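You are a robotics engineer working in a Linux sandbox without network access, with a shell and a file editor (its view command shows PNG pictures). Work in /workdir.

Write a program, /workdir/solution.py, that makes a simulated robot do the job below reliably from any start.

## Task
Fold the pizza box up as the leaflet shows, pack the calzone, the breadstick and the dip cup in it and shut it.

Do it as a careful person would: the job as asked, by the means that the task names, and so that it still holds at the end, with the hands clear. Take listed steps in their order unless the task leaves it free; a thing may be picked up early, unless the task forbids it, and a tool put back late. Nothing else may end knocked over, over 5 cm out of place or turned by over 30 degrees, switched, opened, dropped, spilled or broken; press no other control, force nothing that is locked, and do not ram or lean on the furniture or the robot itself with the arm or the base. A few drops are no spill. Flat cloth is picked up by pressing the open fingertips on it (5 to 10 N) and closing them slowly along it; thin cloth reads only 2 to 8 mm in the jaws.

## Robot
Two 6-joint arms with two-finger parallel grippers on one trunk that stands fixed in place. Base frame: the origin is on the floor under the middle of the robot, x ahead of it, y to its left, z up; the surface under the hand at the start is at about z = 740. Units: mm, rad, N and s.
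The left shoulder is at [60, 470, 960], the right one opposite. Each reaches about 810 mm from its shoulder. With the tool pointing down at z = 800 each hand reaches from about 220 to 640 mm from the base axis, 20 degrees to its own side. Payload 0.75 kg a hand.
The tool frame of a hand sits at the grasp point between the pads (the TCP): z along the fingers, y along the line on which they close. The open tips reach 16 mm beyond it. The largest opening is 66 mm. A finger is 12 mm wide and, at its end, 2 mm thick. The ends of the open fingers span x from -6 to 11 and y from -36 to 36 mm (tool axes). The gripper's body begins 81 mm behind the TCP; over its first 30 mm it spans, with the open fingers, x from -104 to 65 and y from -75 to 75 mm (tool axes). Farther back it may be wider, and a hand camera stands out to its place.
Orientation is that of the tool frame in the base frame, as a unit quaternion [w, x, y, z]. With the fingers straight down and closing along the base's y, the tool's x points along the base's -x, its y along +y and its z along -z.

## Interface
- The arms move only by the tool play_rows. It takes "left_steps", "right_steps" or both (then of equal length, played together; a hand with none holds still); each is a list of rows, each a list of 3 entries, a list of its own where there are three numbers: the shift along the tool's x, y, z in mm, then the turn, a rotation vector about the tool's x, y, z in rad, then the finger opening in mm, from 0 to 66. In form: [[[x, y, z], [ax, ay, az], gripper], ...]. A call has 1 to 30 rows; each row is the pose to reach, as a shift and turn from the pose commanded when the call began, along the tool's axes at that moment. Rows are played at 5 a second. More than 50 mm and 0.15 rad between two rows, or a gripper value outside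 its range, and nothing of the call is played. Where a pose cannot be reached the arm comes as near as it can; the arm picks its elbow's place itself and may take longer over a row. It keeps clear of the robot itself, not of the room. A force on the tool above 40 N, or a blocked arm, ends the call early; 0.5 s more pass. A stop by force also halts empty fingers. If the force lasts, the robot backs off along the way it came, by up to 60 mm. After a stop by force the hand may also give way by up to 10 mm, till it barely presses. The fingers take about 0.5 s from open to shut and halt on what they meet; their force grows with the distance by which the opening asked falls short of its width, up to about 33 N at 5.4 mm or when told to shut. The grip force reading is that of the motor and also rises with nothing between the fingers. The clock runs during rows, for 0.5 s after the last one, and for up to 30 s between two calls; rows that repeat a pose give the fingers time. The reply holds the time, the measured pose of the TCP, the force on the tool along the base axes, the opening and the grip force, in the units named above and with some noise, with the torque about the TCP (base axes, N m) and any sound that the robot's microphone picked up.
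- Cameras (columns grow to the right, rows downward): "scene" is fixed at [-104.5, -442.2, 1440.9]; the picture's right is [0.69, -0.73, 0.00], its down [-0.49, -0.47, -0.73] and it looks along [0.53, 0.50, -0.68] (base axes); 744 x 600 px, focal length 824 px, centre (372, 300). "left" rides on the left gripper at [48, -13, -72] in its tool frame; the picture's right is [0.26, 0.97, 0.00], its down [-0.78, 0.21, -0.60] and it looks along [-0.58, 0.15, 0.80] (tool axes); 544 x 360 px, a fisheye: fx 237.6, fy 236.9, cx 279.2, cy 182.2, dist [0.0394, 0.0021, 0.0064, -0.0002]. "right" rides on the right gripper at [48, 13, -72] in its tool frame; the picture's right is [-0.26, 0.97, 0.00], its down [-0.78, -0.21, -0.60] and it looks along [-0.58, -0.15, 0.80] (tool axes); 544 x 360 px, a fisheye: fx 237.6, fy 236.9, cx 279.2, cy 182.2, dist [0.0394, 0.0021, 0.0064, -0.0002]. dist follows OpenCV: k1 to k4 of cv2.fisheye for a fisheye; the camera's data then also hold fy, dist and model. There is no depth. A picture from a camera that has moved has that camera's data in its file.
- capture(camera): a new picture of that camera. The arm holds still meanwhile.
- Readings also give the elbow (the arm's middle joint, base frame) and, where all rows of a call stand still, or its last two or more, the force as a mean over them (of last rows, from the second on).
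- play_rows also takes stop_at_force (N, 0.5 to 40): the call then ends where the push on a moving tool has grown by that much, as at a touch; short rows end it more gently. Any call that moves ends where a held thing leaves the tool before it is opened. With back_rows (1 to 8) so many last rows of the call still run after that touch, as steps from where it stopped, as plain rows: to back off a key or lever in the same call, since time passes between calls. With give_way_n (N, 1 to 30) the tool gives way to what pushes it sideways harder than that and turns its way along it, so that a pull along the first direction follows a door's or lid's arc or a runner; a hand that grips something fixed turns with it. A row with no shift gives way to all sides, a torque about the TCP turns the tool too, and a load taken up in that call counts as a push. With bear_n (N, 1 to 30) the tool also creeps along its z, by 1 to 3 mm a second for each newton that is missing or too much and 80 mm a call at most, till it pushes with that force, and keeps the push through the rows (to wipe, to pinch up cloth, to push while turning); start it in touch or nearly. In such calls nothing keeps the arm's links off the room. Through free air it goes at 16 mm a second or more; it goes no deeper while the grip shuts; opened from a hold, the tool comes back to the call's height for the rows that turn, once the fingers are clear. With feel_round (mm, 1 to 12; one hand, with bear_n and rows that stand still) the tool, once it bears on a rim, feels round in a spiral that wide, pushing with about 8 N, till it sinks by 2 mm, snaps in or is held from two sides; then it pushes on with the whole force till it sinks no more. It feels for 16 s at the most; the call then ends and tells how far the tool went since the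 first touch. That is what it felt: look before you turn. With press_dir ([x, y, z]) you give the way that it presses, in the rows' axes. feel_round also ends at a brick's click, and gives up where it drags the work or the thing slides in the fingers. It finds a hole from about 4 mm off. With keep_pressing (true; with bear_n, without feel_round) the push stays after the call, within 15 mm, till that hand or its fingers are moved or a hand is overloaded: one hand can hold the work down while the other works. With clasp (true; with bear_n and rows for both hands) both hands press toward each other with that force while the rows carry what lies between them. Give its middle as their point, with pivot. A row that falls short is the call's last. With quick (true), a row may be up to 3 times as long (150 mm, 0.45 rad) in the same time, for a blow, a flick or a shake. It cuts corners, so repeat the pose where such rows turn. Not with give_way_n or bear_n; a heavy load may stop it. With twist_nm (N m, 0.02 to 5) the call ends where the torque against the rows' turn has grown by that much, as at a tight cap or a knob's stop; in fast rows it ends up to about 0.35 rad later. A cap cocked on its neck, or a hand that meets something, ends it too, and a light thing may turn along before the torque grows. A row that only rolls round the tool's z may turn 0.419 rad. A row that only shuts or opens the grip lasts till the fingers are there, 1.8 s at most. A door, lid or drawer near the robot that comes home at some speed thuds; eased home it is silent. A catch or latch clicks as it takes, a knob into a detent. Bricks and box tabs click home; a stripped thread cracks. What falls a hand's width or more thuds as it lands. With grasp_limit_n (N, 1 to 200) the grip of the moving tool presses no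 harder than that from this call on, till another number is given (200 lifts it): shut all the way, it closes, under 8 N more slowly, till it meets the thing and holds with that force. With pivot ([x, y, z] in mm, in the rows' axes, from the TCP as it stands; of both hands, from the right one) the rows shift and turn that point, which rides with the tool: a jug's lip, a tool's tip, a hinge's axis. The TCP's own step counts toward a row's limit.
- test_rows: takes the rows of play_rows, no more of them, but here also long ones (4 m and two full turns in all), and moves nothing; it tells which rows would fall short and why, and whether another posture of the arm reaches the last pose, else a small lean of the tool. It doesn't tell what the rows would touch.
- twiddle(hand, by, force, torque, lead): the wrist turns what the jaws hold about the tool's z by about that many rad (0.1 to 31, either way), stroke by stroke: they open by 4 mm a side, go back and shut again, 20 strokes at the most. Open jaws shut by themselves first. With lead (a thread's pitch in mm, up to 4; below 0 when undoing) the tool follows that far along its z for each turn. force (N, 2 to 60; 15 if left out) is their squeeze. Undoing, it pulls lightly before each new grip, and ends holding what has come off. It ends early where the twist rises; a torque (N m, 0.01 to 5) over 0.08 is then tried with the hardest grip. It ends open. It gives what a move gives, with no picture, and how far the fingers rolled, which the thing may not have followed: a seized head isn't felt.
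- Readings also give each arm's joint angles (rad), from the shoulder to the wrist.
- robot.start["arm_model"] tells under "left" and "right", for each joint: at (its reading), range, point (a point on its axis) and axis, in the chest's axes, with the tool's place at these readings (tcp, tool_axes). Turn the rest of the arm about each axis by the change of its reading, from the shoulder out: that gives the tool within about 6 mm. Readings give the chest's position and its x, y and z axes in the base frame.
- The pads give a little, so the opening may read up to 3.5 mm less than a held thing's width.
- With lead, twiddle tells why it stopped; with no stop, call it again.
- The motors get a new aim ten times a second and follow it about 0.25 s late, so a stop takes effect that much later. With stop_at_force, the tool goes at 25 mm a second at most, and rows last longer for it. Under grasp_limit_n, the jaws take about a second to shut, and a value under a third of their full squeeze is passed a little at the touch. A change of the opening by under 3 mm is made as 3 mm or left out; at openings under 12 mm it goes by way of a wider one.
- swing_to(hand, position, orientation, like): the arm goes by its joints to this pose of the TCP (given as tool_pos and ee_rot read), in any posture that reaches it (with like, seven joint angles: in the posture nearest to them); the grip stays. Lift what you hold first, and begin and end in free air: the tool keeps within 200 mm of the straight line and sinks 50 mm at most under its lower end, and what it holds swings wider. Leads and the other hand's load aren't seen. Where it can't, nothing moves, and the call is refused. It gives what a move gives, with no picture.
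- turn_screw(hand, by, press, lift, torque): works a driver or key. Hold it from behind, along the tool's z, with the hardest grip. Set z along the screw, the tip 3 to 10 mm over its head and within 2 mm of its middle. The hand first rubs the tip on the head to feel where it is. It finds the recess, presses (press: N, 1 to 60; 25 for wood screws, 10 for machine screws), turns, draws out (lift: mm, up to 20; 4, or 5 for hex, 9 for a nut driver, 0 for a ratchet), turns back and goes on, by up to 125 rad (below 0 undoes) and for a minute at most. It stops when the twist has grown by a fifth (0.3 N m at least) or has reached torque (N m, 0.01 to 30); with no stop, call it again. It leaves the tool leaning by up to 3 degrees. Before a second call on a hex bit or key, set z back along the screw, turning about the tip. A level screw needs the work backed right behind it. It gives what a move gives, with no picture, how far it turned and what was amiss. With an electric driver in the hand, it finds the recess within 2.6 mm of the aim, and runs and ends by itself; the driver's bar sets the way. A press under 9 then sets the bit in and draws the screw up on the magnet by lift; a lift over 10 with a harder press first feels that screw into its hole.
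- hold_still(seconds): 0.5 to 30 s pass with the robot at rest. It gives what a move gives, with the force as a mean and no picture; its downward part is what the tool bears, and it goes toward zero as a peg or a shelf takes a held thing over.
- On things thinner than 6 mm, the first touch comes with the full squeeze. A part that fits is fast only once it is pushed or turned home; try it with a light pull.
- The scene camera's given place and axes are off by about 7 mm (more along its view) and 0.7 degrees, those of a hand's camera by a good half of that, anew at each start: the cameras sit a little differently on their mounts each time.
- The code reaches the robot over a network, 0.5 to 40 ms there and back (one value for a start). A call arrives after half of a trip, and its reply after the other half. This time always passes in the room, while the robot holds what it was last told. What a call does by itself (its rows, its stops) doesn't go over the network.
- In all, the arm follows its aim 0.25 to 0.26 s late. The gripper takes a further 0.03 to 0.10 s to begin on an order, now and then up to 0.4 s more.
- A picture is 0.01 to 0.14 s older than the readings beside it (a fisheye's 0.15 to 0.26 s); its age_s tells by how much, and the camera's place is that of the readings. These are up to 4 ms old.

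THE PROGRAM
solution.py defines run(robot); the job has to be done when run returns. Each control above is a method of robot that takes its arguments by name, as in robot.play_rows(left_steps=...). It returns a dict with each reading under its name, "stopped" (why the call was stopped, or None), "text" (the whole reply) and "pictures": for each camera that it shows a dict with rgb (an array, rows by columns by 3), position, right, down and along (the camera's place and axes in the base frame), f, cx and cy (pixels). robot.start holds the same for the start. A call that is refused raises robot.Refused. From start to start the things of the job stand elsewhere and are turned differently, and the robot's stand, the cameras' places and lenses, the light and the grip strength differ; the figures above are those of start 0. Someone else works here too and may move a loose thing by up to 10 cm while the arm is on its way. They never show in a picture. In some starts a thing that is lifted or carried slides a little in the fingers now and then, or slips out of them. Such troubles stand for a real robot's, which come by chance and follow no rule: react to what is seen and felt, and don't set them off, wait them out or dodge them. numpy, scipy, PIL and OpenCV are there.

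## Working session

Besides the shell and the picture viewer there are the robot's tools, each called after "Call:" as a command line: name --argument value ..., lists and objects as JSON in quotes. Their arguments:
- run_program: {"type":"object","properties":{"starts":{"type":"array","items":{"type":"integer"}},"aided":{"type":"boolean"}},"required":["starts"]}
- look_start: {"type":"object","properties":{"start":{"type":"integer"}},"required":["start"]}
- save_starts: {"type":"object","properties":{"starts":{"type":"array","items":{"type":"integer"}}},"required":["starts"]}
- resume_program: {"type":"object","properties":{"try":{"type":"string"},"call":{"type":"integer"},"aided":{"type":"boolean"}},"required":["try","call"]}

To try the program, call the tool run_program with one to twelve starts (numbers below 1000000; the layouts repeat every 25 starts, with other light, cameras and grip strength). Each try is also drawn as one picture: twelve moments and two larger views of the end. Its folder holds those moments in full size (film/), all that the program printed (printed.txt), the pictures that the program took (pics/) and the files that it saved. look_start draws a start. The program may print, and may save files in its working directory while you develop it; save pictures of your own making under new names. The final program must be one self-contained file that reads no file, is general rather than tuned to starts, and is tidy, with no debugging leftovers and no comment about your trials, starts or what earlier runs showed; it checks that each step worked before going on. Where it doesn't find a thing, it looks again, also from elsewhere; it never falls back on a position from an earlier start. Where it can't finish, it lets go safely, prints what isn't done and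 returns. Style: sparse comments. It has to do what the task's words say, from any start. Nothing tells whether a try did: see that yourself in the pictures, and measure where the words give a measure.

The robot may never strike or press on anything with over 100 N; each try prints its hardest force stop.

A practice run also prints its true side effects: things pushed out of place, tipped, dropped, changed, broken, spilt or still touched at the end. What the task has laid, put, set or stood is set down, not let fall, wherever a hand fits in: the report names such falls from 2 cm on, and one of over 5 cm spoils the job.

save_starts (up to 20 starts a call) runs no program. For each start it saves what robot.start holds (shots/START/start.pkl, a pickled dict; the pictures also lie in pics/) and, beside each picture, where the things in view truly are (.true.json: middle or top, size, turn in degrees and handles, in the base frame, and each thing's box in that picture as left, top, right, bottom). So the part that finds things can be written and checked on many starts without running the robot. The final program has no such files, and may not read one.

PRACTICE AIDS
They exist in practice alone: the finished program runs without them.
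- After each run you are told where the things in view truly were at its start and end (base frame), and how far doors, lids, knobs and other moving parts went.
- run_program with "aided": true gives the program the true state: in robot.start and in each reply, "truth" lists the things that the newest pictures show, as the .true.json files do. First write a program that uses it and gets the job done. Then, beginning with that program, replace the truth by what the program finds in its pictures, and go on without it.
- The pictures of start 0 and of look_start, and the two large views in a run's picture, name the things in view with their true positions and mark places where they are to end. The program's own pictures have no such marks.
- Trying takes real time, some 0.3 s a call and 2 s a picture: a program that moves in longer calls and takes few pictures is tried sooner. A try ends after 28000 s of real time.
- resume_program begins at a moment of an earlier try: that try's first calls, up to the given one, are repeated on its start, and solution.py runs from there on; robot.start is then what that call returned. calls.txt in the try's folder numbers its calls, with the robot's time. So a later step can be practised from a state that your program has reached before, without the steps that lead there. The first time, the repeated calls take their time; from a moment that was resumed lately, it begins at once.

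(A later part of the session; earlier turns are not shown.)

Call:
run_program --starts '[400,403,406,409,411,414,416,419,421,422]' --aided false

```text
start 400: the program ran to its end; ended at 1372 s after 629 calls; force stops 2, the hardest at 40 N; side effects: none; picture: runs/115_start400/film.png
truly, at the start (base frame, mm): pizza box middle [416.0, 110.0, 741.0], turned 11.0 degrees; calzone middle [398.0, -261.0, 761.0], turned -55.0 degrees; pizza box inside top [416.0, 111.0, 743.0], turned 11.0 degrees; breadstick middle [474.0, -222.0, 760.0], turned -68.0 degrees; dip cup middle [545.0, -185.0, 762.0], turned -52.0 degrees; pizza box left side middle [306.0, 88.0, 741.0], turned to 0.0 degrees (shut 90.0, open 0.0); pizza box left front ear middle [329.0, -27.0, 741.0], turned to -0.0 degrees (shut 90.0, open 0.0); pizza box front wall middle [439.0, -5.0, 741.0], turned to -0.0 degrees (shut 90.0, open 0.0); pizza box wall top middle [445.0, -34.0, 741.0], turned to -0.0 degrees (shut 90.0, open 0.0); pizza box inner wall middle [450.0, -62.0, 741.0], turned to 0.0 degrees (shut 90.0, open 0.0); pizza box left back ear middle [284.0, 202.0, 741.0], turned to 0.0 degrees (shut 90.0, open 0.0); pizza box back wall middle [394.0, 225.0, 741.0], turned to -0.0 degrees (shut 90.0, open 0.0); pizza box right side middle [526.0, 132.0, 741.0], turned to 0.0 degrees (shut 90.0, open 0.0); serving board middle [474.0, -222.0, 745.0], turned -62.0 degrees; pizza box right front ear middle [549.0, 16.0, 741.0], turned to -0.0 degrees (shut 90.0, open 0.0); pizza box right back ear middle [503.0, 246.0, 741.0], turned to 0.0 degrees (shut 90.0, open 0.0)
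truly, at the end (base frame, mm): pizza box middle [381.0, 91.0, 741.0], turned 1.0 degrees; scrap tray middle [370.0, 660.0, 751.0], turned -90.0 degrees; pizza box back wall middle [380.0, 184.0, 767.0], turned to 87.7 degrees (shut 90.0, open 0.0); serving board middle [474.0, -222.0, 745.0], turned -62.0 degrees; pizza box lid middle [381.0, 98.0, 791.0], turned to 93.4 degrees (shut 90.0, open 0.0); pizza box left lid wing middle [298.0, 94.0, 771.0], turned to 89.1 degrees (shut 90.0, open 0.0); pizza box left side middle [294.0, 90.0, 767.0], turned to 89.4 degrees (shut 90.0, open 0.0); pizza box right side middle [467.0, 92.0, 767.0], turned to 89.4 degrees (shut 90.0, open 0.0)
truly, parts that move: pizza box left side turns from 90 (shut) to 0 (open) degrees: 0 at the start, 0 to 163.3 on the way, 89.4 at the end; pizza box left front ear turns from 90 (shut) to 0 (open) degrees: -0 at the start, -78.8 to 143.2 on the way, 89.6 at the end; pizza box front wall turns from 90 (shut) to 0 (open) degrees: -0 at the start, -6.3 to 90.5 on the way, 89.4 at the end; pizza box wall top turns from 90 (shut) to 0 (open) degrees: -0 at the start, -0.2 to 97.1 on the way, 88.3 at the end; pizza box inner wall turns from 90 (shut) to 0 (open) degrees: 0 at the start, 0 to 110.5 on the way, 90.9 at the end; pizza box left back ear turns from 90 (shut) to 0 (open) degrees: 0 at the start, -78.8 to 143.3 on the way, 89.6 at the end; pizza box back wall turns from 90 (shut) to 0 (open) degrees: -0 at the start, -1.1 to 90.5 on the way, 87.7 at the end; pizza box right side turns from 90 (shut) to 0 (open) degrees: 0 at the start, 0 to 162.5 on the way, 89.4 at the end
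The box is folded, packed and shut.

start 403: the program ran to its end; ended at 1275 s after 566 calls; force stops 0; side effects: none; picture: runs/115_start403/film.png
truly, at the start (base frame, mm): pizza box middle [492.0, 129.0, 741.0], turned -5.0 degrees; calzone middle [356.0, -176.0, 761.0], turned -87.0 degrees; pizza box inside top [493.0, 131.0, 743.0], turned -5.0 degrees; breadstick middle [441.0, -181.0, 760.0], turned -100.0 degrees; dip cup middle [521.0, -187.0, 762.0], turned -84.0 degrees; pizza box left side middle [381.0, 139.0, 741.0], turned to 0.0 degrees (shut 90.0, open 0.0); pizza box left back ear middle [391.0, 255.0, 741.0], turned to 0.0 degrees (shut 90.0, open 0.0); pizza box back wall middle [502.0, 246.0, 741.0], turned to -0.0 degrees (shut 90.0, open 0.0); pizza box left front ear middle [371.0, 22.0, 741.0], turned to -0.0 degrees (shut 90.0, open 0.0); pizza box front wall middle [482.0, 12.0, 741.0], turned to -0.0 degrees (shut 90.0, open 0.0); pizza box left lid wing middle [411.0, 370.0, 741.0], turned to 0.0 degrees (shut 90.0, open 0.0); pizza box wall top middle [480.0, -16.0, 741.0], turned to -0.0 degrees (shut 90.0, open 0.0); pizza box right side middle [604.0, 120.0, 741.0], turned to 0.0 degrees (shut 90.0, open 0.0); pizza box lid middle [512.0, 358.0, 741.0], turned to 0.0 degrees (shut 90.0, open 0.0); pizza box inner wall middle [477.0, -45.0, 741.0], turned to 0.0 degrees (shut 90.0, open 0.0); pizza box right back ear middle [614.0, 236.0, 741.0], turned to 0.0 degrees (shut 90.0, open 0.0)
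truly, at the end (base frame, mm): pizza box left back ear middle [327.0, 177.0, 767.0], turned to 89.4 degrees (shut 90.0, open 0.0); pizza box back wall middle [385.0, 180.0, 767.0], turned to 87.6 degrees (shut 90.0, open 0.0); serving board middle [441.0, -181.0, 745.0], turned -94.0 degrees; pizza box lid middle [383.0, 94.0, 791.0], turned to 93.2 degrees (shut 90.0, open 0.0); pizza box left lid wing middle [301.0, 93.0, 771.0], turned to 89.3 degrees (shut 90.0, open 0.0); scrap tray middle [420.0, 760.0, 751.0], turned -90.0 degrees; pizza box left side middle [296.0, 89.0, 767.0], turned to 89.4 degrees (shut 90.0, open 0.0); pizza box right lid wing middle [466.0, 89.0, 771.0], turned to 87.9 degrees (shut 90.0, open 0.0); pizza box right side middle [470.0, 85.0, 767.0], turned to 89.4 degrees (shut 90.0, open 0.0)
truly, parts that move: pizza box left side turns from 90 (shut) to 0 (open) degrees: 0 at the start, 0 to 163.2 on the way, 89.4 at the end; pizza box left back ear turns from 90 (shut) to 0 (open) degrees: 0 at the start, -78.8 to 148.4 on the way, 89.4 at the end; pizza box back wall turns from 90 (shut) to 0 (open) degrees: -0 at the start, -1.9 to 90.5 on the way, 87.6 at the end; pizza box left front ear turns from 90 (shut) to 0 (open) degrees: -0 at the start, -78.8 to 150 on the way, 89.6 at the end; pizza box front wall turns from 90 (shut) to 0 (open) degrees: -0 at the start, -4.3 to 90.5 on the way, 89.4 at the end; pizza box left lid wing turns from 90 (shut) to 0 (open) degrees: 0 at the start, 0 to 172 on the way, 89.3 at the end; pizza box wall top turns from 90 (shut) to 0 (open) degrees: -0 at the start, -0.1 to 93.3 on the way, 86.2 at the end; pizza box right side turns from 90 (shut) to 0 (open) degrees: 0 at the start, 0 to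 162.5 on the way, 89.4 at the end
The box is folded, packed and shut.

start 406: the program ran to its end; ended at 1301 s after 578 calls; force stops 0; side effects: none; picture: runs/115_start406/film.png
truly, at the start (base frame, mm): pizza box middle [439.0, 220.0, 741.0], turned -2.0 degrees; calzone middle [403.0, -109.0, 761.0], turned -100.0 degrees; pizza box inside top [439.0, 221.0, 743.0], turned -2.0 degrees; breadstick middle [485.0, -134.0, 760.0], turned -113.0 degrees; dip cup middle [561.0, -157.0, 762.0], turned -97.0 degrees; pizza box left side middle [327.0, 224.0, 741.0], turned to 0.0 degrees (shut 90.0, open 0.0); pizza box front wall middle [434.0, 103.0, 741.0], turned to -0.0 degrees (shut 90.0, open 0.0); pizza box left front ear middle [322.0, 107.0, 741.0], turned to -0.0 degrees (shut 90.0, open 0.0); pizza box wall top middle [433.0, 74.0, 741.0], turned to -0.0 degrees (shut 90.0, open 0.0); pizza box back wall middle [444.0, 337.0, 741.0], turned to -0.0 degrees (shut 90.0, open 0.0); pizza box inner wall middle [432.0, 45.0, 741.0], turned to 0.0 degrees (shut 90.0, open 0.0); pizza box right side middle [551.0, 215.0, 741.0], turned to 0.0 degrees (shut 90.0, open 0.0); pizza box left back ear middle [332.0, 341.0, 741.0], turned to 0.0 degrees (shut 90.0, open 0.0); pizza box right front ear middle [546.0, 98.0, 741.0], turned to -0.0 degrees (shut 90.0, open 0.0); pizza box right back ear middle [556.0, 332.0, 741.0], turned to 0.0 degrees (shut 90.0, open 0.0); serving board middle [485.0, -134.0, 745.0], turned -107.0 degrees
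truly, at the end (base frame, mm): pizza box back wall middle [388.0, 190.0, 767.0], turned to 87.6 degrees (shut 90.0, open 0.0); pizza box lid middle [389.0, 104.0, 792.0], turned to 93.1 degrees (shut 90.0, open 0.0); scrap tray middle [320.0, 760.0, 751.0], turned -90.0 degrees; pizza box left lid wing middle [306.0, 101.0, 772.0], turned to 89.3 degrees (shut 90.0, open 0.0); pizza box left side middle [302.0, 97.0, 767.0], turned to 89.3 degrees (shut 90.0, open 0.0); serving board middle [485.0, -133.0, 745.0], turned -107.0 degrees; pizza box right lid wing middle [471.0, 102.0, 772.0], turned to 89.1 degrees (shut 90.0, open 0.0); leaflet middle [696.0, 281.0, 873.0], turned -92.0 degrees; pizza box right side middle [475.0, 98.0, 767.0], turned to 89.3 degrees (shut 90.0, open 0.0)
truly, parts that move: pizza box left side turns from 90 (shut) to 0 (open) degrees: 0 at the start, 0 to 163.3 on the way, 89.3 at the end; pizza box front wall turns from 90 (shut) to 0 (open) degrees: -0 at the start, -6.5 to 90.5 on the way, 89.5 at the end; pizza box left front ear turns from 90 (shut) to 0 (open) degrees: -0 at the start, -78.8 to 144.8 on the way, 89.6 at the end; pizza box wall top turns from 90 (shut) to 0 (open) degrees: -0 at the start, -0.2 to 97 on the way, 84 at the end; pizza box back wall turns from 90 (shut) to 0 (open) degrees: -0 at the start, -1.9 to 90.5 on the way, 87.6 at the end; pizza box inner wall turns from 90 (shut) to 0 (open) degrees: 0 at the start, 0 to 110.7 on the way, 95.1 at the end; pizza box right side turns from 90 (shut) to 0 (open) degrees: 0 at the start, 0 to 162.5 on the way, 89.3 at the end; pizza box left back ear turns from 90 (shut) to 0 (open) degrees: 0 at the start, -78.8 to 142.3 on the way, 89.5 at the end
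The box is folded, packed and shut.

start 409: the program ran to its end; ended at 1197 s after 537 calls; force stops 1, the hardest at 40 N; side effects: none; picture: runs/115_start409/film.png
truly, at the start (base frame, mm): pizza box middle [389.0, 76.0, 741.0], turned 35.0 degrees; calzone middle [311.0, -232.0, 761.0], turned -89.0 degrees; pizza box inside top [388.0, 77.0, 743.0], turned 35.0 degrees; breadstick middle [395.0, -241.0, 760.0], turned -102.0 degrees; dip cup middle [475.0, -250.0, 762.0], turned -86.0 degrees; pizza box left side middle [297.0, 11.0, 741.0], turned to 0.0 degrees (shut 90.0, open 0.0); pizza box left back ear middle [230.0, 107.0, 741.0], turned to 0.0 degrees (shut 90.0, open 0.0); serving board middle [395.0, -241.0, 745.0], turned -96.0 degrees; pizza box back wall middle [322.0, 172.0, 741.0], turned to -0.0 degrees (shut 90.0, open 0.0); pizza box left front ear middle [365.0, -85.0, 741.0], turned to -0.0 degrees (shut 90.0, open 0.0); pizza box front wall middle [456.0, -20.0, 741.0], turned to -0.0 degrees (shut 90.0, open 0.0); pizza box left lid wing middle [172.0, 208.0, 741.0], turned to 0.0 degrees (shut 90.0, open 0.0); pizza box wall top middle [473.0, -44.0, 741.0], turned to -0.0 degrees (shut 90.0, open 0.0); pizza box right side middle [481.0, 140.0, 741.0], turned to -0.0 degrees (shut 90.0, open 0.0); pizza box lid middle [258.0, 264.0, 741.0], turned to -0.0 degrees (shut 90.0, open 0.0); pizza box inner wall middle [489.0, -67.0, 741.0], turned to 0.0 degrees (shut 90.0, open 0.0)
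truly, at the end (base frame, mm): pizza box middle [377.0, 87.0, 741.0], turned 1.0 degrees; scrap tray middle [322.0, 635.0, 751.0], turned -84.0 degrees; serving board middle [395.0, -241.0, 745.0], turned -96.0 degrees; pizza box back wall middle [375.0, 179.0, 767.0], turned to 87.5 degrees (shut 90.0, open 0.0); pizza box lid middle [377.0, 94.0, 792.0], turned to 92.8 degrees (shut 90.0, open 0.0); pizza box left lid wing middle [294.0, 89.0, 772.0], turned to 89.4 degrees (shut 90.0, open 0.0); pizza box left side middle [290.0, 86.0, 767.0], turned to 89.3 degrees (shut 90.0, open 0.0); pizza box right side middle [463.0, 88.0, 767.0], turned to 89.3 degrees (shut 90.0, open 0.0)
truly, parts that move: pizza box left side turns from 90 (shut) to 0 (open) degrees: 0 at the start, 0 to 163 on the way, 89.3 at the end; pizza box left back ear turns from 90 (shut) to 0 (open) degrees: 0 at the start, -78.8 to 149.5 on the way, 89.4 at the end; pizza box back wall turns from 90 (shut) to 0 (open) degrees: -0 at the start, -1.8 to 90.5 on the way, 87.5 at the end; pizza box left front ear turns from 90 (shut) to 0 (open) degrees: -0 at the start, -78.6 to 149.7 on the way, 89.6 at the end; pizza box front wall turns from 90 (shut) to 0 (open) degrees: -0 at the start, -6.1 to 90.5 on the way, 89.4 at the end; pizza box left lid wing turns from 90 (shut) to 0 (open) degrees: 0 at the start, 0 to 172 on the way, 89.4 at the end; pizza box wall top turns from 90 (shut) to 0 (open) degrees: -0 at the start, -0.3 to 97.1 on the way, 89.4 at the end; pizza box right side turns from 90 (shut) to 0 (open) degrees: -0 at the start, -0 to 161.8 on the way, 89.3 at the end
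The box is folded, packed and shut.

start 411: the program ran to its end; ended at 1411 s after 635 calls; force stops 1, the hardest at 40 N; side effects: none; picture: runs/115_start411/film.png
truly, at the start (base frame, mm): pizza box middle [381.0, 62.0, 741.0], turned 21.0 degrees; calzone middle [437.0, -268.0, 761.0], turned -78.0 degrees; pizza box inside top [380.0, 64.0, 743.0], turned 21.0 degrees; breadstick middle [522.0, -260.0, 760.0], turned -91.0 degrees; dip cup middle [602.0, -252.0, 762.0], turned -75.0 degrees; serving board middle [522.0, -260.0, 745.0], turned -85.0 degrees; pizza box inner wall middle [443.0, -101.0, 741.0], turned to -0.0 degrees (shut 90.0, open 0.0); pizza box wall top middle [433.0, -74.0, 741.0], turned to -0.0 degrees (shut 90.0, open 0.0); pizza box front wall middle [423.0, -47.0, 741.0], turned to -0.0 degrees (shut 90.0, open 0.0); pizza box left front ear middle [318.0, -87.0, 741.0], turned to -0.0 degrees (shut 90.0, open 0.0); pizza box left side middle [276.0, 22.0, 741.0], turned to 0.0 degrees (shut 90.0, open 0.0); pizza box left back ear middle [235.0, 131.0, 741.0], turned to 0.0 degrees (shut 90.0, open 0.0); pizza box back wall middle [339.0, 172.0, 741.0], turned to -0.0 degrees (shut 90.0, open 0.0); pizza box right front ear middle [528.0, -7.0, 741.0], turned to -0.0 degrees (shut 90.0, open 0.0); pizza box left lid wing middle [203.0, 243.0, 741.0], turned to 0.0 degrees (shut 90.0, open 0.0); pizza box right side middle [486.0, 103.0, 741.0], turned to -0.0 degrees (shut 90.0, open 0.0)
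truly, at the end (base frame, mm): pizza box middle [386.0, 94.0, 741.0], turned 0.0 degrees; pizza box back wall middle [387.0, 187.0, 767.0], turned to 87.6 degrees (shut 90.0, open 0.0); serving board middle [522.0, -260.0, 745.0], turned -85.0 degrees; pizza box lid middle [386.0, 102.0, 790.0], turned to 94.1 degrees (shut 90.0, open 0.0); pizza box left side middle [300.0, 95.0, 767.0], turned to 89.5 degrees (shut 90.0, open 0.0); pizza box right lid wing middle [467.0, 99.0, 770.0], turned to 93.7 degrees (shut 90.0, open 0.0); pizza box right side middle [473.0, 94.0, 767.0], turned to 89.5 degrees (shut 90.0, open 0.0)
truly, parts that move: pizza box inner wall turns from 90 (shut) to 0 (open) degrees: -0 at the start, -0 to 110.5 on the way, 87.9 at the end; pizza box wall top turns from 90 (shut) to 0 (open) degrees: -0 at the start, -0.2 to 97.1 on the way, 91.3 at the end; pizza box front wall turns from 90 (shut) to 0 (open) degrees: -0 at the start, -5.3 to 90.5 on the way, 89.4 at the end; pizza box left front ear turns from 90 (shut) to 0 (open) degrees: -0 at the start, -78.8 to 142.3 on the way, 89.6 at the end; pizza box left side turns from 90 (shut) to 0 (open) degrees: 0 at the start, 0 to 163.3 on the way, 89.5 at the end; pizza box left back ear turns from 90 (shut) to 0 (open) degrees: 0 at the start, -78.8 to 143 on the way, 89.5 at the end; pizza box back wall turns from 90 (shut) to 0 (open) degrees: -0 at the start, -1.9 to 90.5 on the way, 87.6 at the end; pizza box right front ear turns from 90 (shut) to 0 (open) degrees: -0 at the start, -77.9 to 141.5 on the way, 89.6 at the end
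The box is folded, packed and shut.

start 414: the program ran to its end; ended at 1280 s after 574 calls; force stops 0; side effects: none; picture: runs/115_start414/film.png
truly, at the start (base frame, mm): pizza box middle [453.0, 111.0, 741.0], turned -16.0 degrees; calzone middle [544.0, -257.0, 761.0], turned -88.0 degrees; pizza box inside top [453.0, 113.0, 743.0], turned -16.0 degrees; breadstick middle [628.0, -264.0, 760.0], turned -101.0 degrees; dip cup middle [708.0, -271.0, 762.0], turned -85.0 degrees; pizza box left front ear middle [313.0, 28.0, 741.0], turned to -0.0 degrees (shut 90.0, open 0.0); pizza box left side middle [345.0, 141.0, 741.0], turned to 0.0 degrees (shut 90.0, open 0.0); pizza box front wall middle [421.0, -2.0, 741.0], turned to -0.0 degrees (shut 90.0, open 0.0); pizza box wall top middle [413.0, -29.0, 741.0], turned to -0.0 degrees (shut 90.0, open 0.0); pizza box inner wall middle [406.0, -57.0, 741.0], turned to 0.0 degrees (shut 90.0, open 0.0); pizza box left back ear middle [376.0, 254.0, 741.0], turned to 0.0 degrees (shut 90.0, open 0.0); pizza box right front ear middle [529.0, -32.0, 741.0], turned to -0.0 degrees (shut 90.0, open 0.0); pizza box back wall middle [484.0, 224.0, 741.0], turned to -0.0 degrees (shut 90.0, open 0.0); pizza box right side middle [561.0, 81.0, 741.0], turned to 0.0 degrees (shut 90.0, open 0.0); pizza box right back ear middle [592.0, 194.0, 741.0], turned to 0.0 degrees (shut 90.0, open 0.0); pizza box left lid wing middle [417.0, 363.0, 741.0], turned to 0.0 degrees (shut 90.0, open 0.0)
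truly, at the end (base frame, mm): pizza box middle [377.0, 89.0, 741.0], turned -1.0 degrees; scrap tray middle [420.0, 660.0, 751.0], turned -90.0 degrees; pizza box back wall middle [378.0, 182.0, 767.0], turned to 87.6 degrees (shut 90.0, open 0.0); pizza box lid middle [377.0, 96.0, 792.0], turned to 92.9 degrees (shut 90.0, open 0.0); pizza box left lid wing middle [295.0, 94.0, 772.0], turned to 89.6 degrees (shut 90.0, open 0.0); pizza box left side middle [290.0, 90.0, 767.0], turned to 89.3 degrees (shut 90.0, open 0.0); serving board middle [628.0, -264.0, 745.0], turned -95.0 degrees; pizza box right side middle [464.0, 88.0, 767.0], turned to 89.3 degrees (shut 90.0, open 0.0)
truly, parts that move: pizza box left front ear turns from 90 (shut) to 0 (open) degrees: -0 at the start, -78.3 to 149.2 on the way, 89.6 at the end; pizza box left side turns from 90 (shut) to 0 (open) degrees: 0 at the start, 0 to 162.9 on the way, 89.3 at the end; pizza box front wall turns from 90 (shut) to 0 (open) degrees: -0 at the start, -5.5 to 90.5 on the way, 89.4 at the end; pizza box wall top turns from 90 (shut) to 0 (open) degrees: -0 at the start, -0.1 to 96.7 on the way, 88.8 at the end; pizza box inner wall turns from 90 (shut) to 0 (open) degrees: 0 at the start, 0 to 110.1 on the way, 90.4 at the end; pizza box left back ear turns from 90 (shut) to 0 (open) degrees: 0 at the start, -78.7 to 149 on the way, 89.5 at the end; pizza box right front ear turns from 90 (shut) to 0 (open) degrees: -0 at the start, -78.3 to 141.7 on the way, 89.6 at the end; pizza box back wall turns from 90 (shut) to 0 (open) degrees: -0 at the start, -1.8 to 90.5 on the way, 87.6 at the end
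The box is folded, packed and shut.

start 416: the program ran to its end; ended at 1602 s after 709 calls; force stops 2, the hardest at 40 N; side effects: none; picture: runs/115_start416/film.png
truly, at the start (base frame, mm): pizza box middle [425.0, 203.0, 741.0], turned 37.0 degrees; calzone middle [535.0, -71.0, 761.0], turned 112.0 degrees; pizza box inside top [423.0, 204.0, 743.0], turned 37.0 degrees; breadstick middle [453.0, -92.0, 760.0], turned 99.0 degrees; dip cup middle [375.0, -112.0, 762.0], turned 115.0 degrees; serving board middle [453.0, -92.0, 745.0], turned 105.0 degrees; pizza box left front ear middle [407.0, 41.0, 741.0], turned to -0.0 degrees (shut 90.0, open 0.0); pizza box left side middle [335.0, 135.0, 741.0], turned to 0.0 degrees (shut 90.0, open 0.0); pizza box inner wall middle [530.0, 64.0, 741.0], turned to 0.0 degrees (shut 90.0, open 0.0); pizza box wall top middle [513.0, 87.0, 741.0], turned to -0.0 degrees (shut 90.0, open 0.0); pizza box front wall middle [496.0, 110.0, 741.0], turned to -0.0 degrees (shut 90.0, open 0.0); pizza box left back ear middle [265.0, 228.0, 741.0], turned to 0.0 degrees (shut 90.0, open 0.0); pizza box back wall middle [353.0, 296.0, 741.0], turned to -0.0 degrees (shut 90.0, open 0.0); pizza box left lid wing middle [202.0, 326.0, 741.0], turned to 0.0 degrees (shut 90.0, open 0.0); pizza box right side middle [514.0, 271.0, 741.0], turned to 0.0 degrees (shut 90.0, open 0.0); pizza box lid middle [285.0, 385.0, 741.0], turned to 0.0 degrees (shut 90.0, open 0.0)
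truly, at the end (base frame, mm): pizza box middle [375.0, 85.0, 741.0], turned -2.0 degrees; pizza box back wall middle [379.0, 178.0, 767.0], turned to 87.6 degrees (shut 90.0, open 0.0); pizza box lid middle [376.0, 92.0, 791.0], turned to 93.3 degrees (shut 90.0, open 0.0); pizza box left lid wing middle [294.0, 92.0, 771.0], turned to 89.7 degrees (shut 90.0, open 0.0); pizza box left side middle [289.0, 89.0, 767.0], turned to 89.4 degrees (shut 90.0, open 0.0); pizza box right side middle [462.0, 82.0, 767.0], turned to 89.4 degrees (shut 90.0, open 0.0); scrap tray middle [320.0, 810.0, 751.0], turned -90.0 degrees; serving board middle [453.0, -92.0, 745.0], turned 105.0 degrees
truly, parts that move: pizza box left front ear turns from 90 (shut) to 0 (open) degrees: -0 at the start, -78.8 to 141.5 on the way, 89.6 at the end; pizza box left side turns from 90 (shut) to 0 (open) degrees: 0 at the start, 0 to 163.4 on the way, 89.4 at the end; pizza box inner wall turns from 90 (shut) to 0 (open) degrees: 0 at the start, 0 to 109.9 on the way, 89.7 at the end; pizza box wall top turns from 90 (shut) to 0 (open) degrees: -0 at the start, -0.1 to 96.9 on the way, 89.5 at the end; pizza box front wall turns from 90 (shut) to 0 (open) degrees: -0 at the start, -4.3 to 90.5 on the way, 89.4 at the end; pizza box left back ear turns from 90 (shut) to 0 (open) degrees: 0 at the start, -78.8 to 143.2 on the way, 89.5 at the end; pizza box back wall turns from 90 (shut) to 0 (open) degrees: -0 at the start, -1.9 to 90.5 on the way, 87.6 at the end; pizza box left lid wing turns from 90 (shut) to 0 (open) degrees: 0 at the start, 0 to 172 on the way, 89.7 at the end
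The box is folded, packed and shut.

start 419: the program ran to its end; ended at 1458 s after 646 calls; force stops 2, the hardest at 42 N; side effects: none; picture: runs/115_start419/film.png
truly, at the start (base frame, mm): pizza box middle [398.0, 120.0, 741.0], turned 6.0 degrees; calzone middle [407.0, -257.0, 761.0], turned -42.0 degrees; pizza box inside top [398.0, 122.0, 743.0], turned 6.0 degrees; breadstick middle [471.0, -201.0, 760.0], turned -55.0 degrees; dip cup middle [531.0, -148.0, 762.0], turned -39.0 degrees; pizza box left side middle [287.0, 109.0, 741.0], turned to 0.0 degrees (shut 90.0, open 0.0); pizza box inner wall middle [415.0, -54.0, 741.0], turned to 0.0 degrees (shut 90.0, open 0.0); pizza box left front ear middle [298.0, -8.0, 741.0], turned to -0.0 degrees (shut 90.0, open 0.0); pizza box wall top middle [412.0, -26.0, 741.0], turned to -0.0 degrees (shut 90.0, open 0.0); serving board middle [471.0, -201.0, 745.0], turned -49.0 degrees; pizza box left back ear middle [275.0, 225.0, 741.0], turned to 0.0 degrees (shut 90.0, open 0.0); pizza box back wall middle [387.0, 237.0, 741.0], turned to -0.0 degrees (shut 90.0, open 0.0); pizza box front wall middle [409.0, 3.0, 741.0], turned to -0.0 degrees (shut 90.0, open 0.0); pizza box right side middle [510.0, 131.0, 741.0], turned to 0.0 degrees (shut 90.0, open 0.0); pizza box right back ear middle [498.0, 247.0, 741.0], turned to 0.0 degrees (shut 90.0, open 0.0); pizza box left lid wing middle [274.0, 342.0, 741.0], turned to 0.0 degrees (shut 90.0, open 0.0)
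truly, at the end (base frame, mm): scrap tray middle [320.0, 660.0, 751.0], turned -90.0 degrees; pizza box left back ear middle [323.0, 179.0, 767.0], turned to 89.4 degrees (shut 90.0, open 0.0); pizza box back wall middle [382.0, 183.0, 767.0], turned to 87.6 degrees (shut 90.0, open 0.0); serving board middle [471.0, -201.0, 745.0], turned -49.0 degrees; pizza box lid middle [381.0, 98.0, 790.0], turned to 93.9 degrees (shut 90.0, open 0.0); pizza box left lid wing middle [299.0, 95.0, 770.0], turned to 88.7 degrees (shut 90.0, open 0.0); pizza box left side middle [295.0, 91.0, 767.0], turned to 89.6 degrees (shut 90.0, open 0.0); pizza box right side middle [468.0, 90.0, 767.0], turned to 89.5 degrees (shut 90.0, open 0.0)
truly, parts that move: pizza box left side turns from 90 (shut) to 0 (open) degrees: 0 at the start, 0 to 163.3 on the way, 89.6 at the end; pizza box inner wall turns from 90 (shut) to 0 (open) degrees: 0 at the start, 0 to 110.5 on the way, 89.3 at the end; pizza box left front ear turns from 90 (shut) to 0 (open) degrees: -0 at the start, -78.8 to 143.2 on the way, 89.6 at the end; pizza box wall top turns from 90 (shut) to 0 (open) degrees: -0 at the start, -0.2 to 96.9 on the way, 89.9 at the end; pizza box left back ear turns from 90 (shut) to 0 (open) degrees: 0 at the start, -78.8 to 142.2 on the way, 89.4 at the end; pizza box back wall turns from 90 (shut) to 0 (open) degrees: -0 at the start, -1.4 to 90.5 on the way, 87.6 at the end; pizza box front wall turns from 90 (shut) to 0 (open) degrees: -0 at the start, -2.9 to 90.5 on the way, 89.4 at the end; pizza box right side turns from 90 (shut) to 0 (open) degrees: 0 at the start, 0 to 161.5 on the way, 89.5 at the end
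The box is folded, packed and shut.

start 421: the program ran to its end; ended at 1566 s after 684 calls; force stops 2, the hardest at 40 N; side effects: none; picture: runs/115_start421/film.png
truly, at the start (base frame, mm): pizza box middle [436.0, 244.0, 741.0], turned -33.0 degrees; calzone middle [571.0, -77.0, 761.0], turned 101.0 degrees; pizza box inside top [437.0, 246.0, 743.0], turned -33.0 degrees; breadstick middle [486.0, -83.0, 760.0], turned 88.0 degrees; dip cup middle [407.0, -88.0, 762.0], turned 104.0 degrees; serving board middle [486.0, -83.0, 745.0], turned 94.0 degrees; pizza box inner wall middle [340.0, 98.0, 741.0], turned to 0.0 degrees (shut 90.0, open 0.0); pizza box front wall middle [371.0, 146.0, 741.0], turned to -0.0 degrees (shut 90.0, open 0.0); pizza box left front ear middle [277.0, 208.0, 741.0], turned to -0.0 degrees (shut 90.0, open 0.0); pizza box left side middle [342.0, 306.0, 741.0], turned to 0.0 degrees (shut 90.0, open 0.0); pizza box wall top middle [355.0, 122.0, 741.0], turned to -0.0 degrees (shut 90.0, open 0.0); pizza box right front ear middle [465.0, 85.0, 741.0], turned to -0.0 degrees (shut 90.0, open 0.0); pizza box right side middle [529.0, 183.0, 741.0], turned to 0.0 degrees (shut 90.0, open 0.0); pizza box left back ear middle [406.0, 403.0, 741.0], turned to 0.0 degrees (shut 90.0, open 0.0); pizza box back wall middle [500.0, 342.0, 741.0], turned to -0.0 degrees (shut 90.0, open 0.0); pizza box right back ear middle [593.0, 280.0, 741.0], turned to 0.0 degrees (shut 90.0, open 0.0)
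truly, at the end (base frame, mm): pizza box middle [386.0, 87.0, 741.0], turned 0.0 degrees; pizza box back wall middle [386.0, 179.0, 767.0], turned to 87.6 degrees (shut 90.0, open 0.0); pizza box lid middle [386.0, 94.0, 791.0], turned to 93.3 degrees (shut 90.0, open 0.0); pizza box left lid wing middle [304.0, 91.0, 771.0], turned to 89.7 degrees (shut 90.0, open 0.0); pizza box left side middle [299.0, 87.0, 767.0], turned to 89.5 degrees (shut 90.0, open 0.0); pizza box right side middle [472.0, 87.0, 767.0], turned to 89.4 degrees (shut 90.0, open 0.0); serving board middle [486.0, -83.0, 745.0], turned 94.0 degrees
truly, parts that move: pizza box inner wall turns from 90 (shut) to 0 (open) degrees: 0 at the start, 0 to 109.9 on the way, 88.7 at the end; pizza box front wall turns from 90 (shut) to 0 (open) degrees: -0 at the start, -3.3 to 90.5 on the way, 89.4 at the end; pizza box left front ear turns from 90 (shut) to 0 (open) degrees: -0 at the start, -78.8 to 139.3 on the way, 89.6 at the end; pizza box left side turns from 90 (shut) to 0 (open) degrees: 0 at the start, 0 to 163.3 on the way, 89.5 at the end; pizza box wall top turns from 90 (shut) to 0 (open) degrees: -0 at the start, -0.3 to 96.7 on the way, 90.5 at the end; pizza box right front ear turns from 90 (shut) to 0 (open) degrees: -0 at the start, -76.3 to 141.9 on the way, 89.6 at the end; pizza box right side turns from 90 (shut) to 0 (open) degrees: 0 at the start, 0 to 162.4 on the way, 89.4 at the end; pizza box left back ear turns from 90 (shut) to 0 (open) degrees: 0 at the start, -78.8 to 142.9 on the way, 89.4 at the end
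The box is folded, packed and shut.

start 422: the program ran to its end; ended at 1232 s after 548 calls; force stops 0; side effects: none; picture: runs/115_start422/film.png
truly, at the start (base frame, mm): pizza box middle [488.0, 179.0, 741.0], turned 12.0 degrees; calzone middle [532.0, -199.0, 761.0], turned -77.0 degrees; pizza box inside top [488.0, 181.0, 743.0], turned 12.0 degrees; breadstick middle [616.0, -189.0, 760.0], turned -90.0 degrees; dip cup middle [696.0, -180.0, 762.0], turned -74.0 degrees; pizza box left side middle [379.0, 156.0, 741.0], turned to 0.0 degrees (shut 90.0, open 0.0); pizza box left front ear middle [403.0, 41.0, 741.0], turned to -0.0 degrees (shut 90.0, open 0.0); pizza box left back ear middle [355.0, 271.0, 741.0], turned to 0.0 degrees (shut 90.0, open 0.0); pizza box front wall middle [513.0, 64.0, 741.0], turned to -0.0 degrees (shut 90.0, open 0.0); pizza box wall top middle [518.0, 36.0, 741.0], turned to -0.0 degrees (shut 90.0, open 0.0); pizza box inner wall middle [524.0, 8.0, 741.0], turned to 0.0 degrees (shut 90.0, open 0.0); pizza box back wall middle [464.0, 294.0, 741.0], turned to -0.0 degrees (shut 90.0, open 0.0); pizza box left lid wing middle [341.0, 386.0, 741.0], turned to 0.0 degrees (shut 90.0, open 0.0); serving board middle [616.0, -189.0, 745.0], turned -84.0 degrees; pizza box right side middle [598.0, 202.0, 741.0], turned to 0.0 degrees (shut 90.0, open 0.0); pizza box right front ear middle [622.0, 87.0, 741.0], turned to -0.0 degrees (shut 90.0, open 0.0)
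truly, at the end (base frame, mm): pizza box inside top [425.0, 42.0, 743.0], turned -1.0 degrees; pizza box back wall middle [425.0, 133.0, 767.0], turned to 87.6 degrees (shut 90.0, open 0.0); scrap tray middle [470.0, 710.0, 751.0], turned -90.0 degrees; pizza box left lid wing middle [342.0, 45.0, 770.0], turned to 89.4 degrees (shut 90.0, open 0.0); pizza box lid middle [425.0, 47.0, 790.0], turned to 93.9 degrees (shut 90.0, open 0.0); pizza box wall top middle [424.0, -48.0, 793.0], turned to 89.3 degrees (shut 90.0, open 0.0); pizza box left side middle [338.0, 41.0, 767.0], turned to 89.5 degrees (shut 90.0, open 0.0); serving board middle [616.0, -189.0, 745.0], turned -84.0 degrees; pizza box front wall middle [424.0, -51.0, 767.0], turned to 89.4 degrees (shut 90.0, open 0.0)
truly, parts that move: pizza box left side turns from 90 (shut) to 0 (open) degrees: 0 at the start, 0 to 162.6 on the way, 89.5 at the end; pizza box left front ear turns from 90 (shut) to 0 (open) degrees: -0 at the start, -78 to 150.1 on the way, 89.6 at the end; pizza box left back ear turns from 90 (shut) to 0 (open) degrees: 0 at the start, -78.3 to 150 on the way, 89.4 at the end; pizza box front wall turns from 90 (shut) to 0 (open) degrees: -0 at the start, -8 to 90.5 on the way, 89.4 at the end; pizza box wall top turns from 90 (shut) to 0 (open) degrees: -0 at the start, -0.3 to 96.6 on the way, 89.3 at the end; pizza box inner wall turns from 90 (shut) to 0 (open) degrees: 0 at the start, 0 to 110 on the way, 89.9 at the end; pizza box back wall turns from 90 (shut) to 0 (open) degrees: -0 at the start, -1.9 to 90.5 on the way, 87.6 at the end; pizza box left lid wing turns from 90 (shut) to 0 (open) degrees: 0 at the start, 0 to 172 on the way, 89.4 at the end
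The box is folded, packed and shut.
```

```bash
cd /workdir && cat endm.py && python3 endm.py 115; ls runs/115_start400 runs/115_start400/film; md5sum solution.py final_114.py; ls runs/115_start400/pics | tail -22 | tr '\n' ' '
```

```text
import sys,glob
from PIL import Image, ImageDraw
run=sys.argv[1]
ds=sorted(glob.glob(f'runs/{run}_start*'))
w,h=408,270
W=Image.new('RGB',(4*w,((len(ds)+1)//2)*h))
for j,d in enumerate(ds):
    fs=sorted(glob.glob(d+'/pics/*.png'))
    fs=sorted(fs,key=lambda f:int(f.split('/')[-1].split('_')[0]))
    last_right=max(i for i,f in enumerate(fs) if f.endswith('right.png'))
    lefts=[i for i,f in enumerate(fs[:last_right]) if f.endswith('left.png')]
    packed=max(i for i in range(lefts[-1]) if fs[i].endswith('right.png'))
    for k,f in enumerate((fs[packed],fs[last_right+1])):
        im=Image.open(f).convert('RGB').resize((w,h),Image.LANCZOS).point(lambda v:int(255*(v/255)**0.8))
        ImageDraw.Draw(im).text((4,4),d.split('_')[-1]+' '+f.split('/')[-1],fill=(255,255,0))
        W.paste(im,(((j%2)*2+k)*w,(j//2)*h))
W.save('v/end.png')
runs/115_start400:
calls.txt
film
film.png
pics
printed.txt
solution.py

runs/115_start400/film:
00_0s.png
01_45s.png
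02_104s.png
03_151s.png
04_217s.png
05_303s.png
06_472s.png
07_660s.png
08_818s.png
09_955s.png
10_1186s.png
11_1372s.png
94de9c077ef669adfad2a63fbecd00a1  solution.py
94de9c077ef669adfad2a63fbecd00a1  final_114.py
631_right.json 631_right.png 633_right.json 633_right.png 635_right.json 635_right.png 648_right.json 648_right.png 650_right.json 650_right.png 652_left.json 652_left.png 654_left.json 654_left.png 656_right.json 656_right.png 682_left.json 682_left.png 684_left.json 684_left.png 686_left.json 686_left.png 
```

View /workdir/v/end.png

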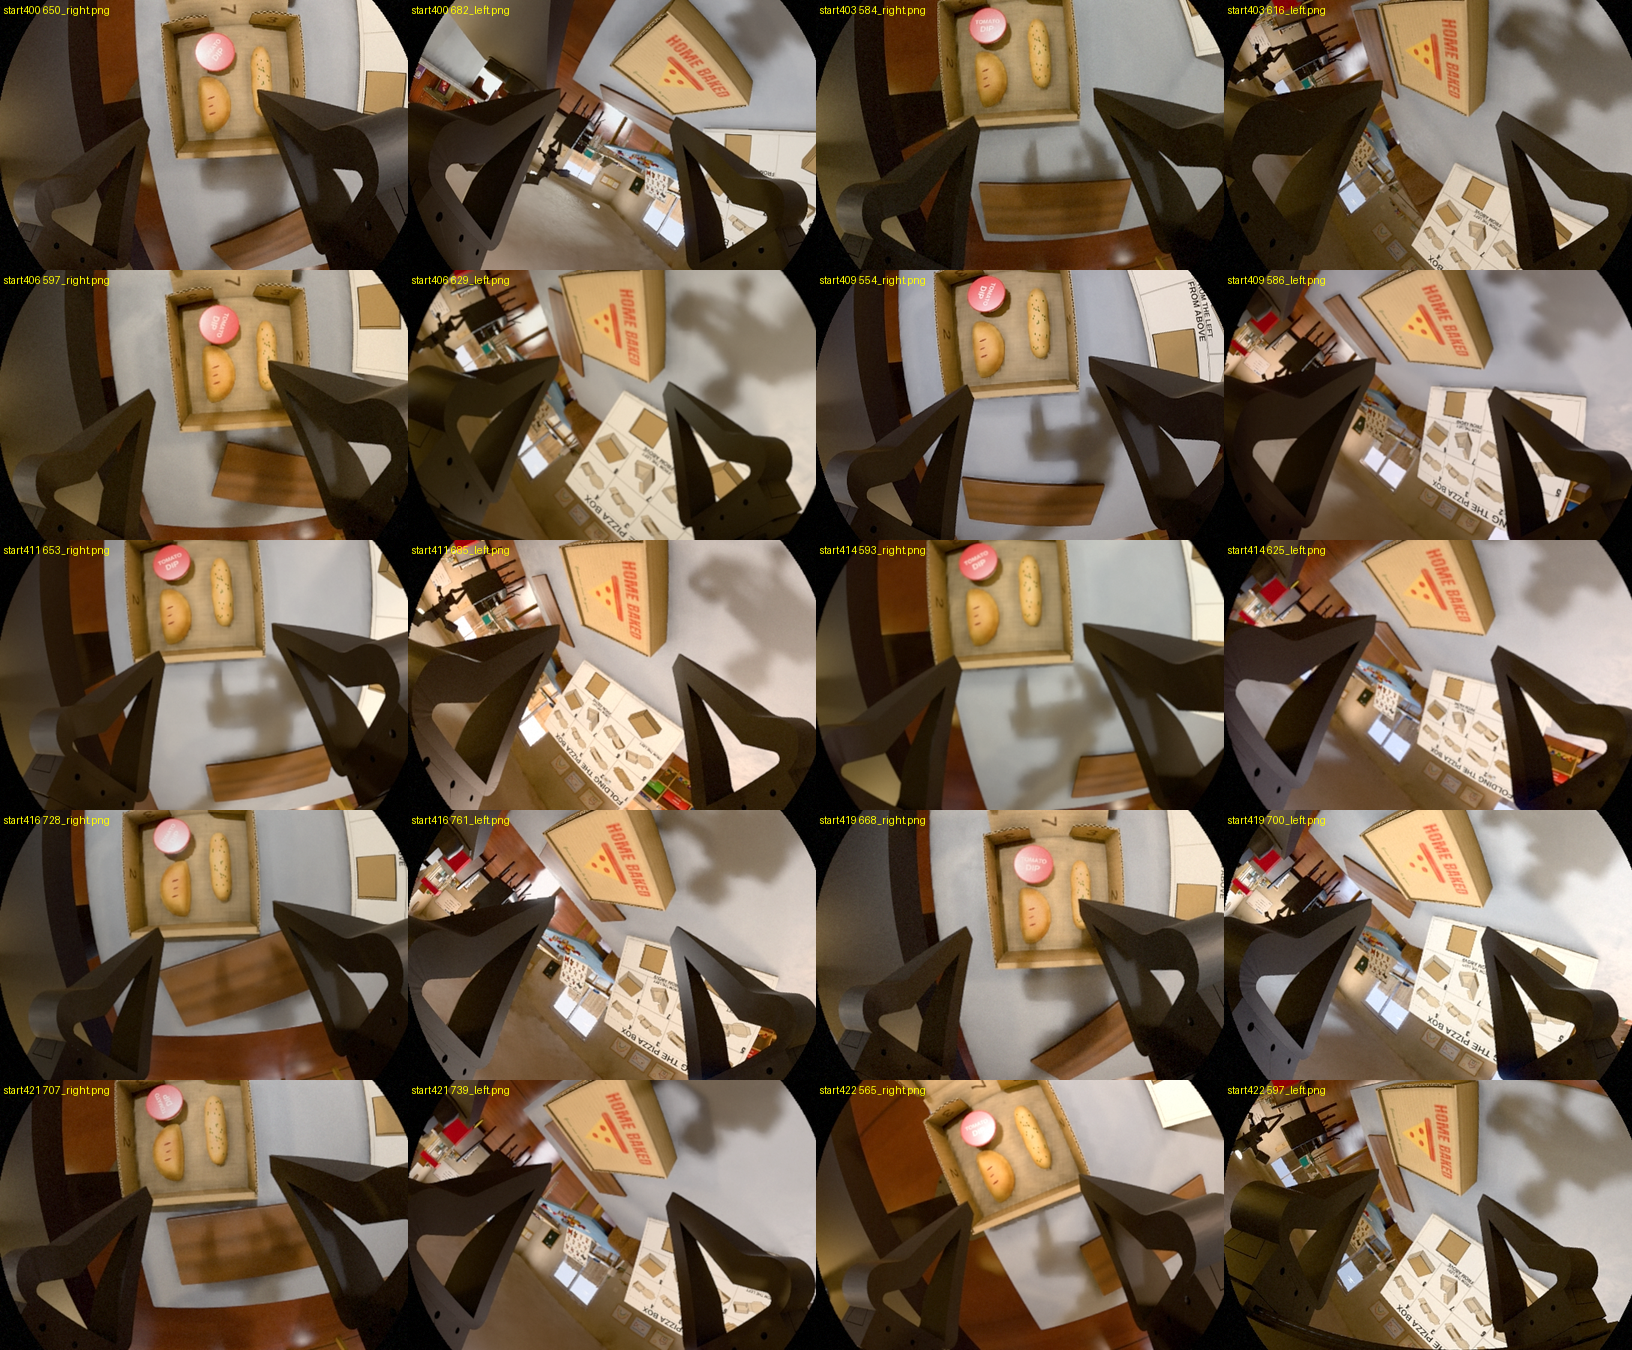

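```bash
cd /workdir && sed -n '100,104p' runs/115_start400/calls.txt | cut -c1-220; for d in runs/115_*; do echo $d $(grep -ciE "stop|slip|left the|thud" $d/calls.txt); done; grep -hiE "stop|slip|left the|thud" runs/115_*/calls.txt | cut -c1-200 | head -20
```

```text
100 217.0 s capture
101 224.4 s play_rows
102 224.4 s capture
103 226.0 s play_rows
104 227.3 s play_rows
runs/115_start400 0
runs/115_start403 0
runs/115_start406 0
runs/115_start409 0
runs/115_start411 0
runs/115_start414 0
runs/115_start416 0
runs/115_start419 0
runs/115_start421 0
runs/115_start422 0
```

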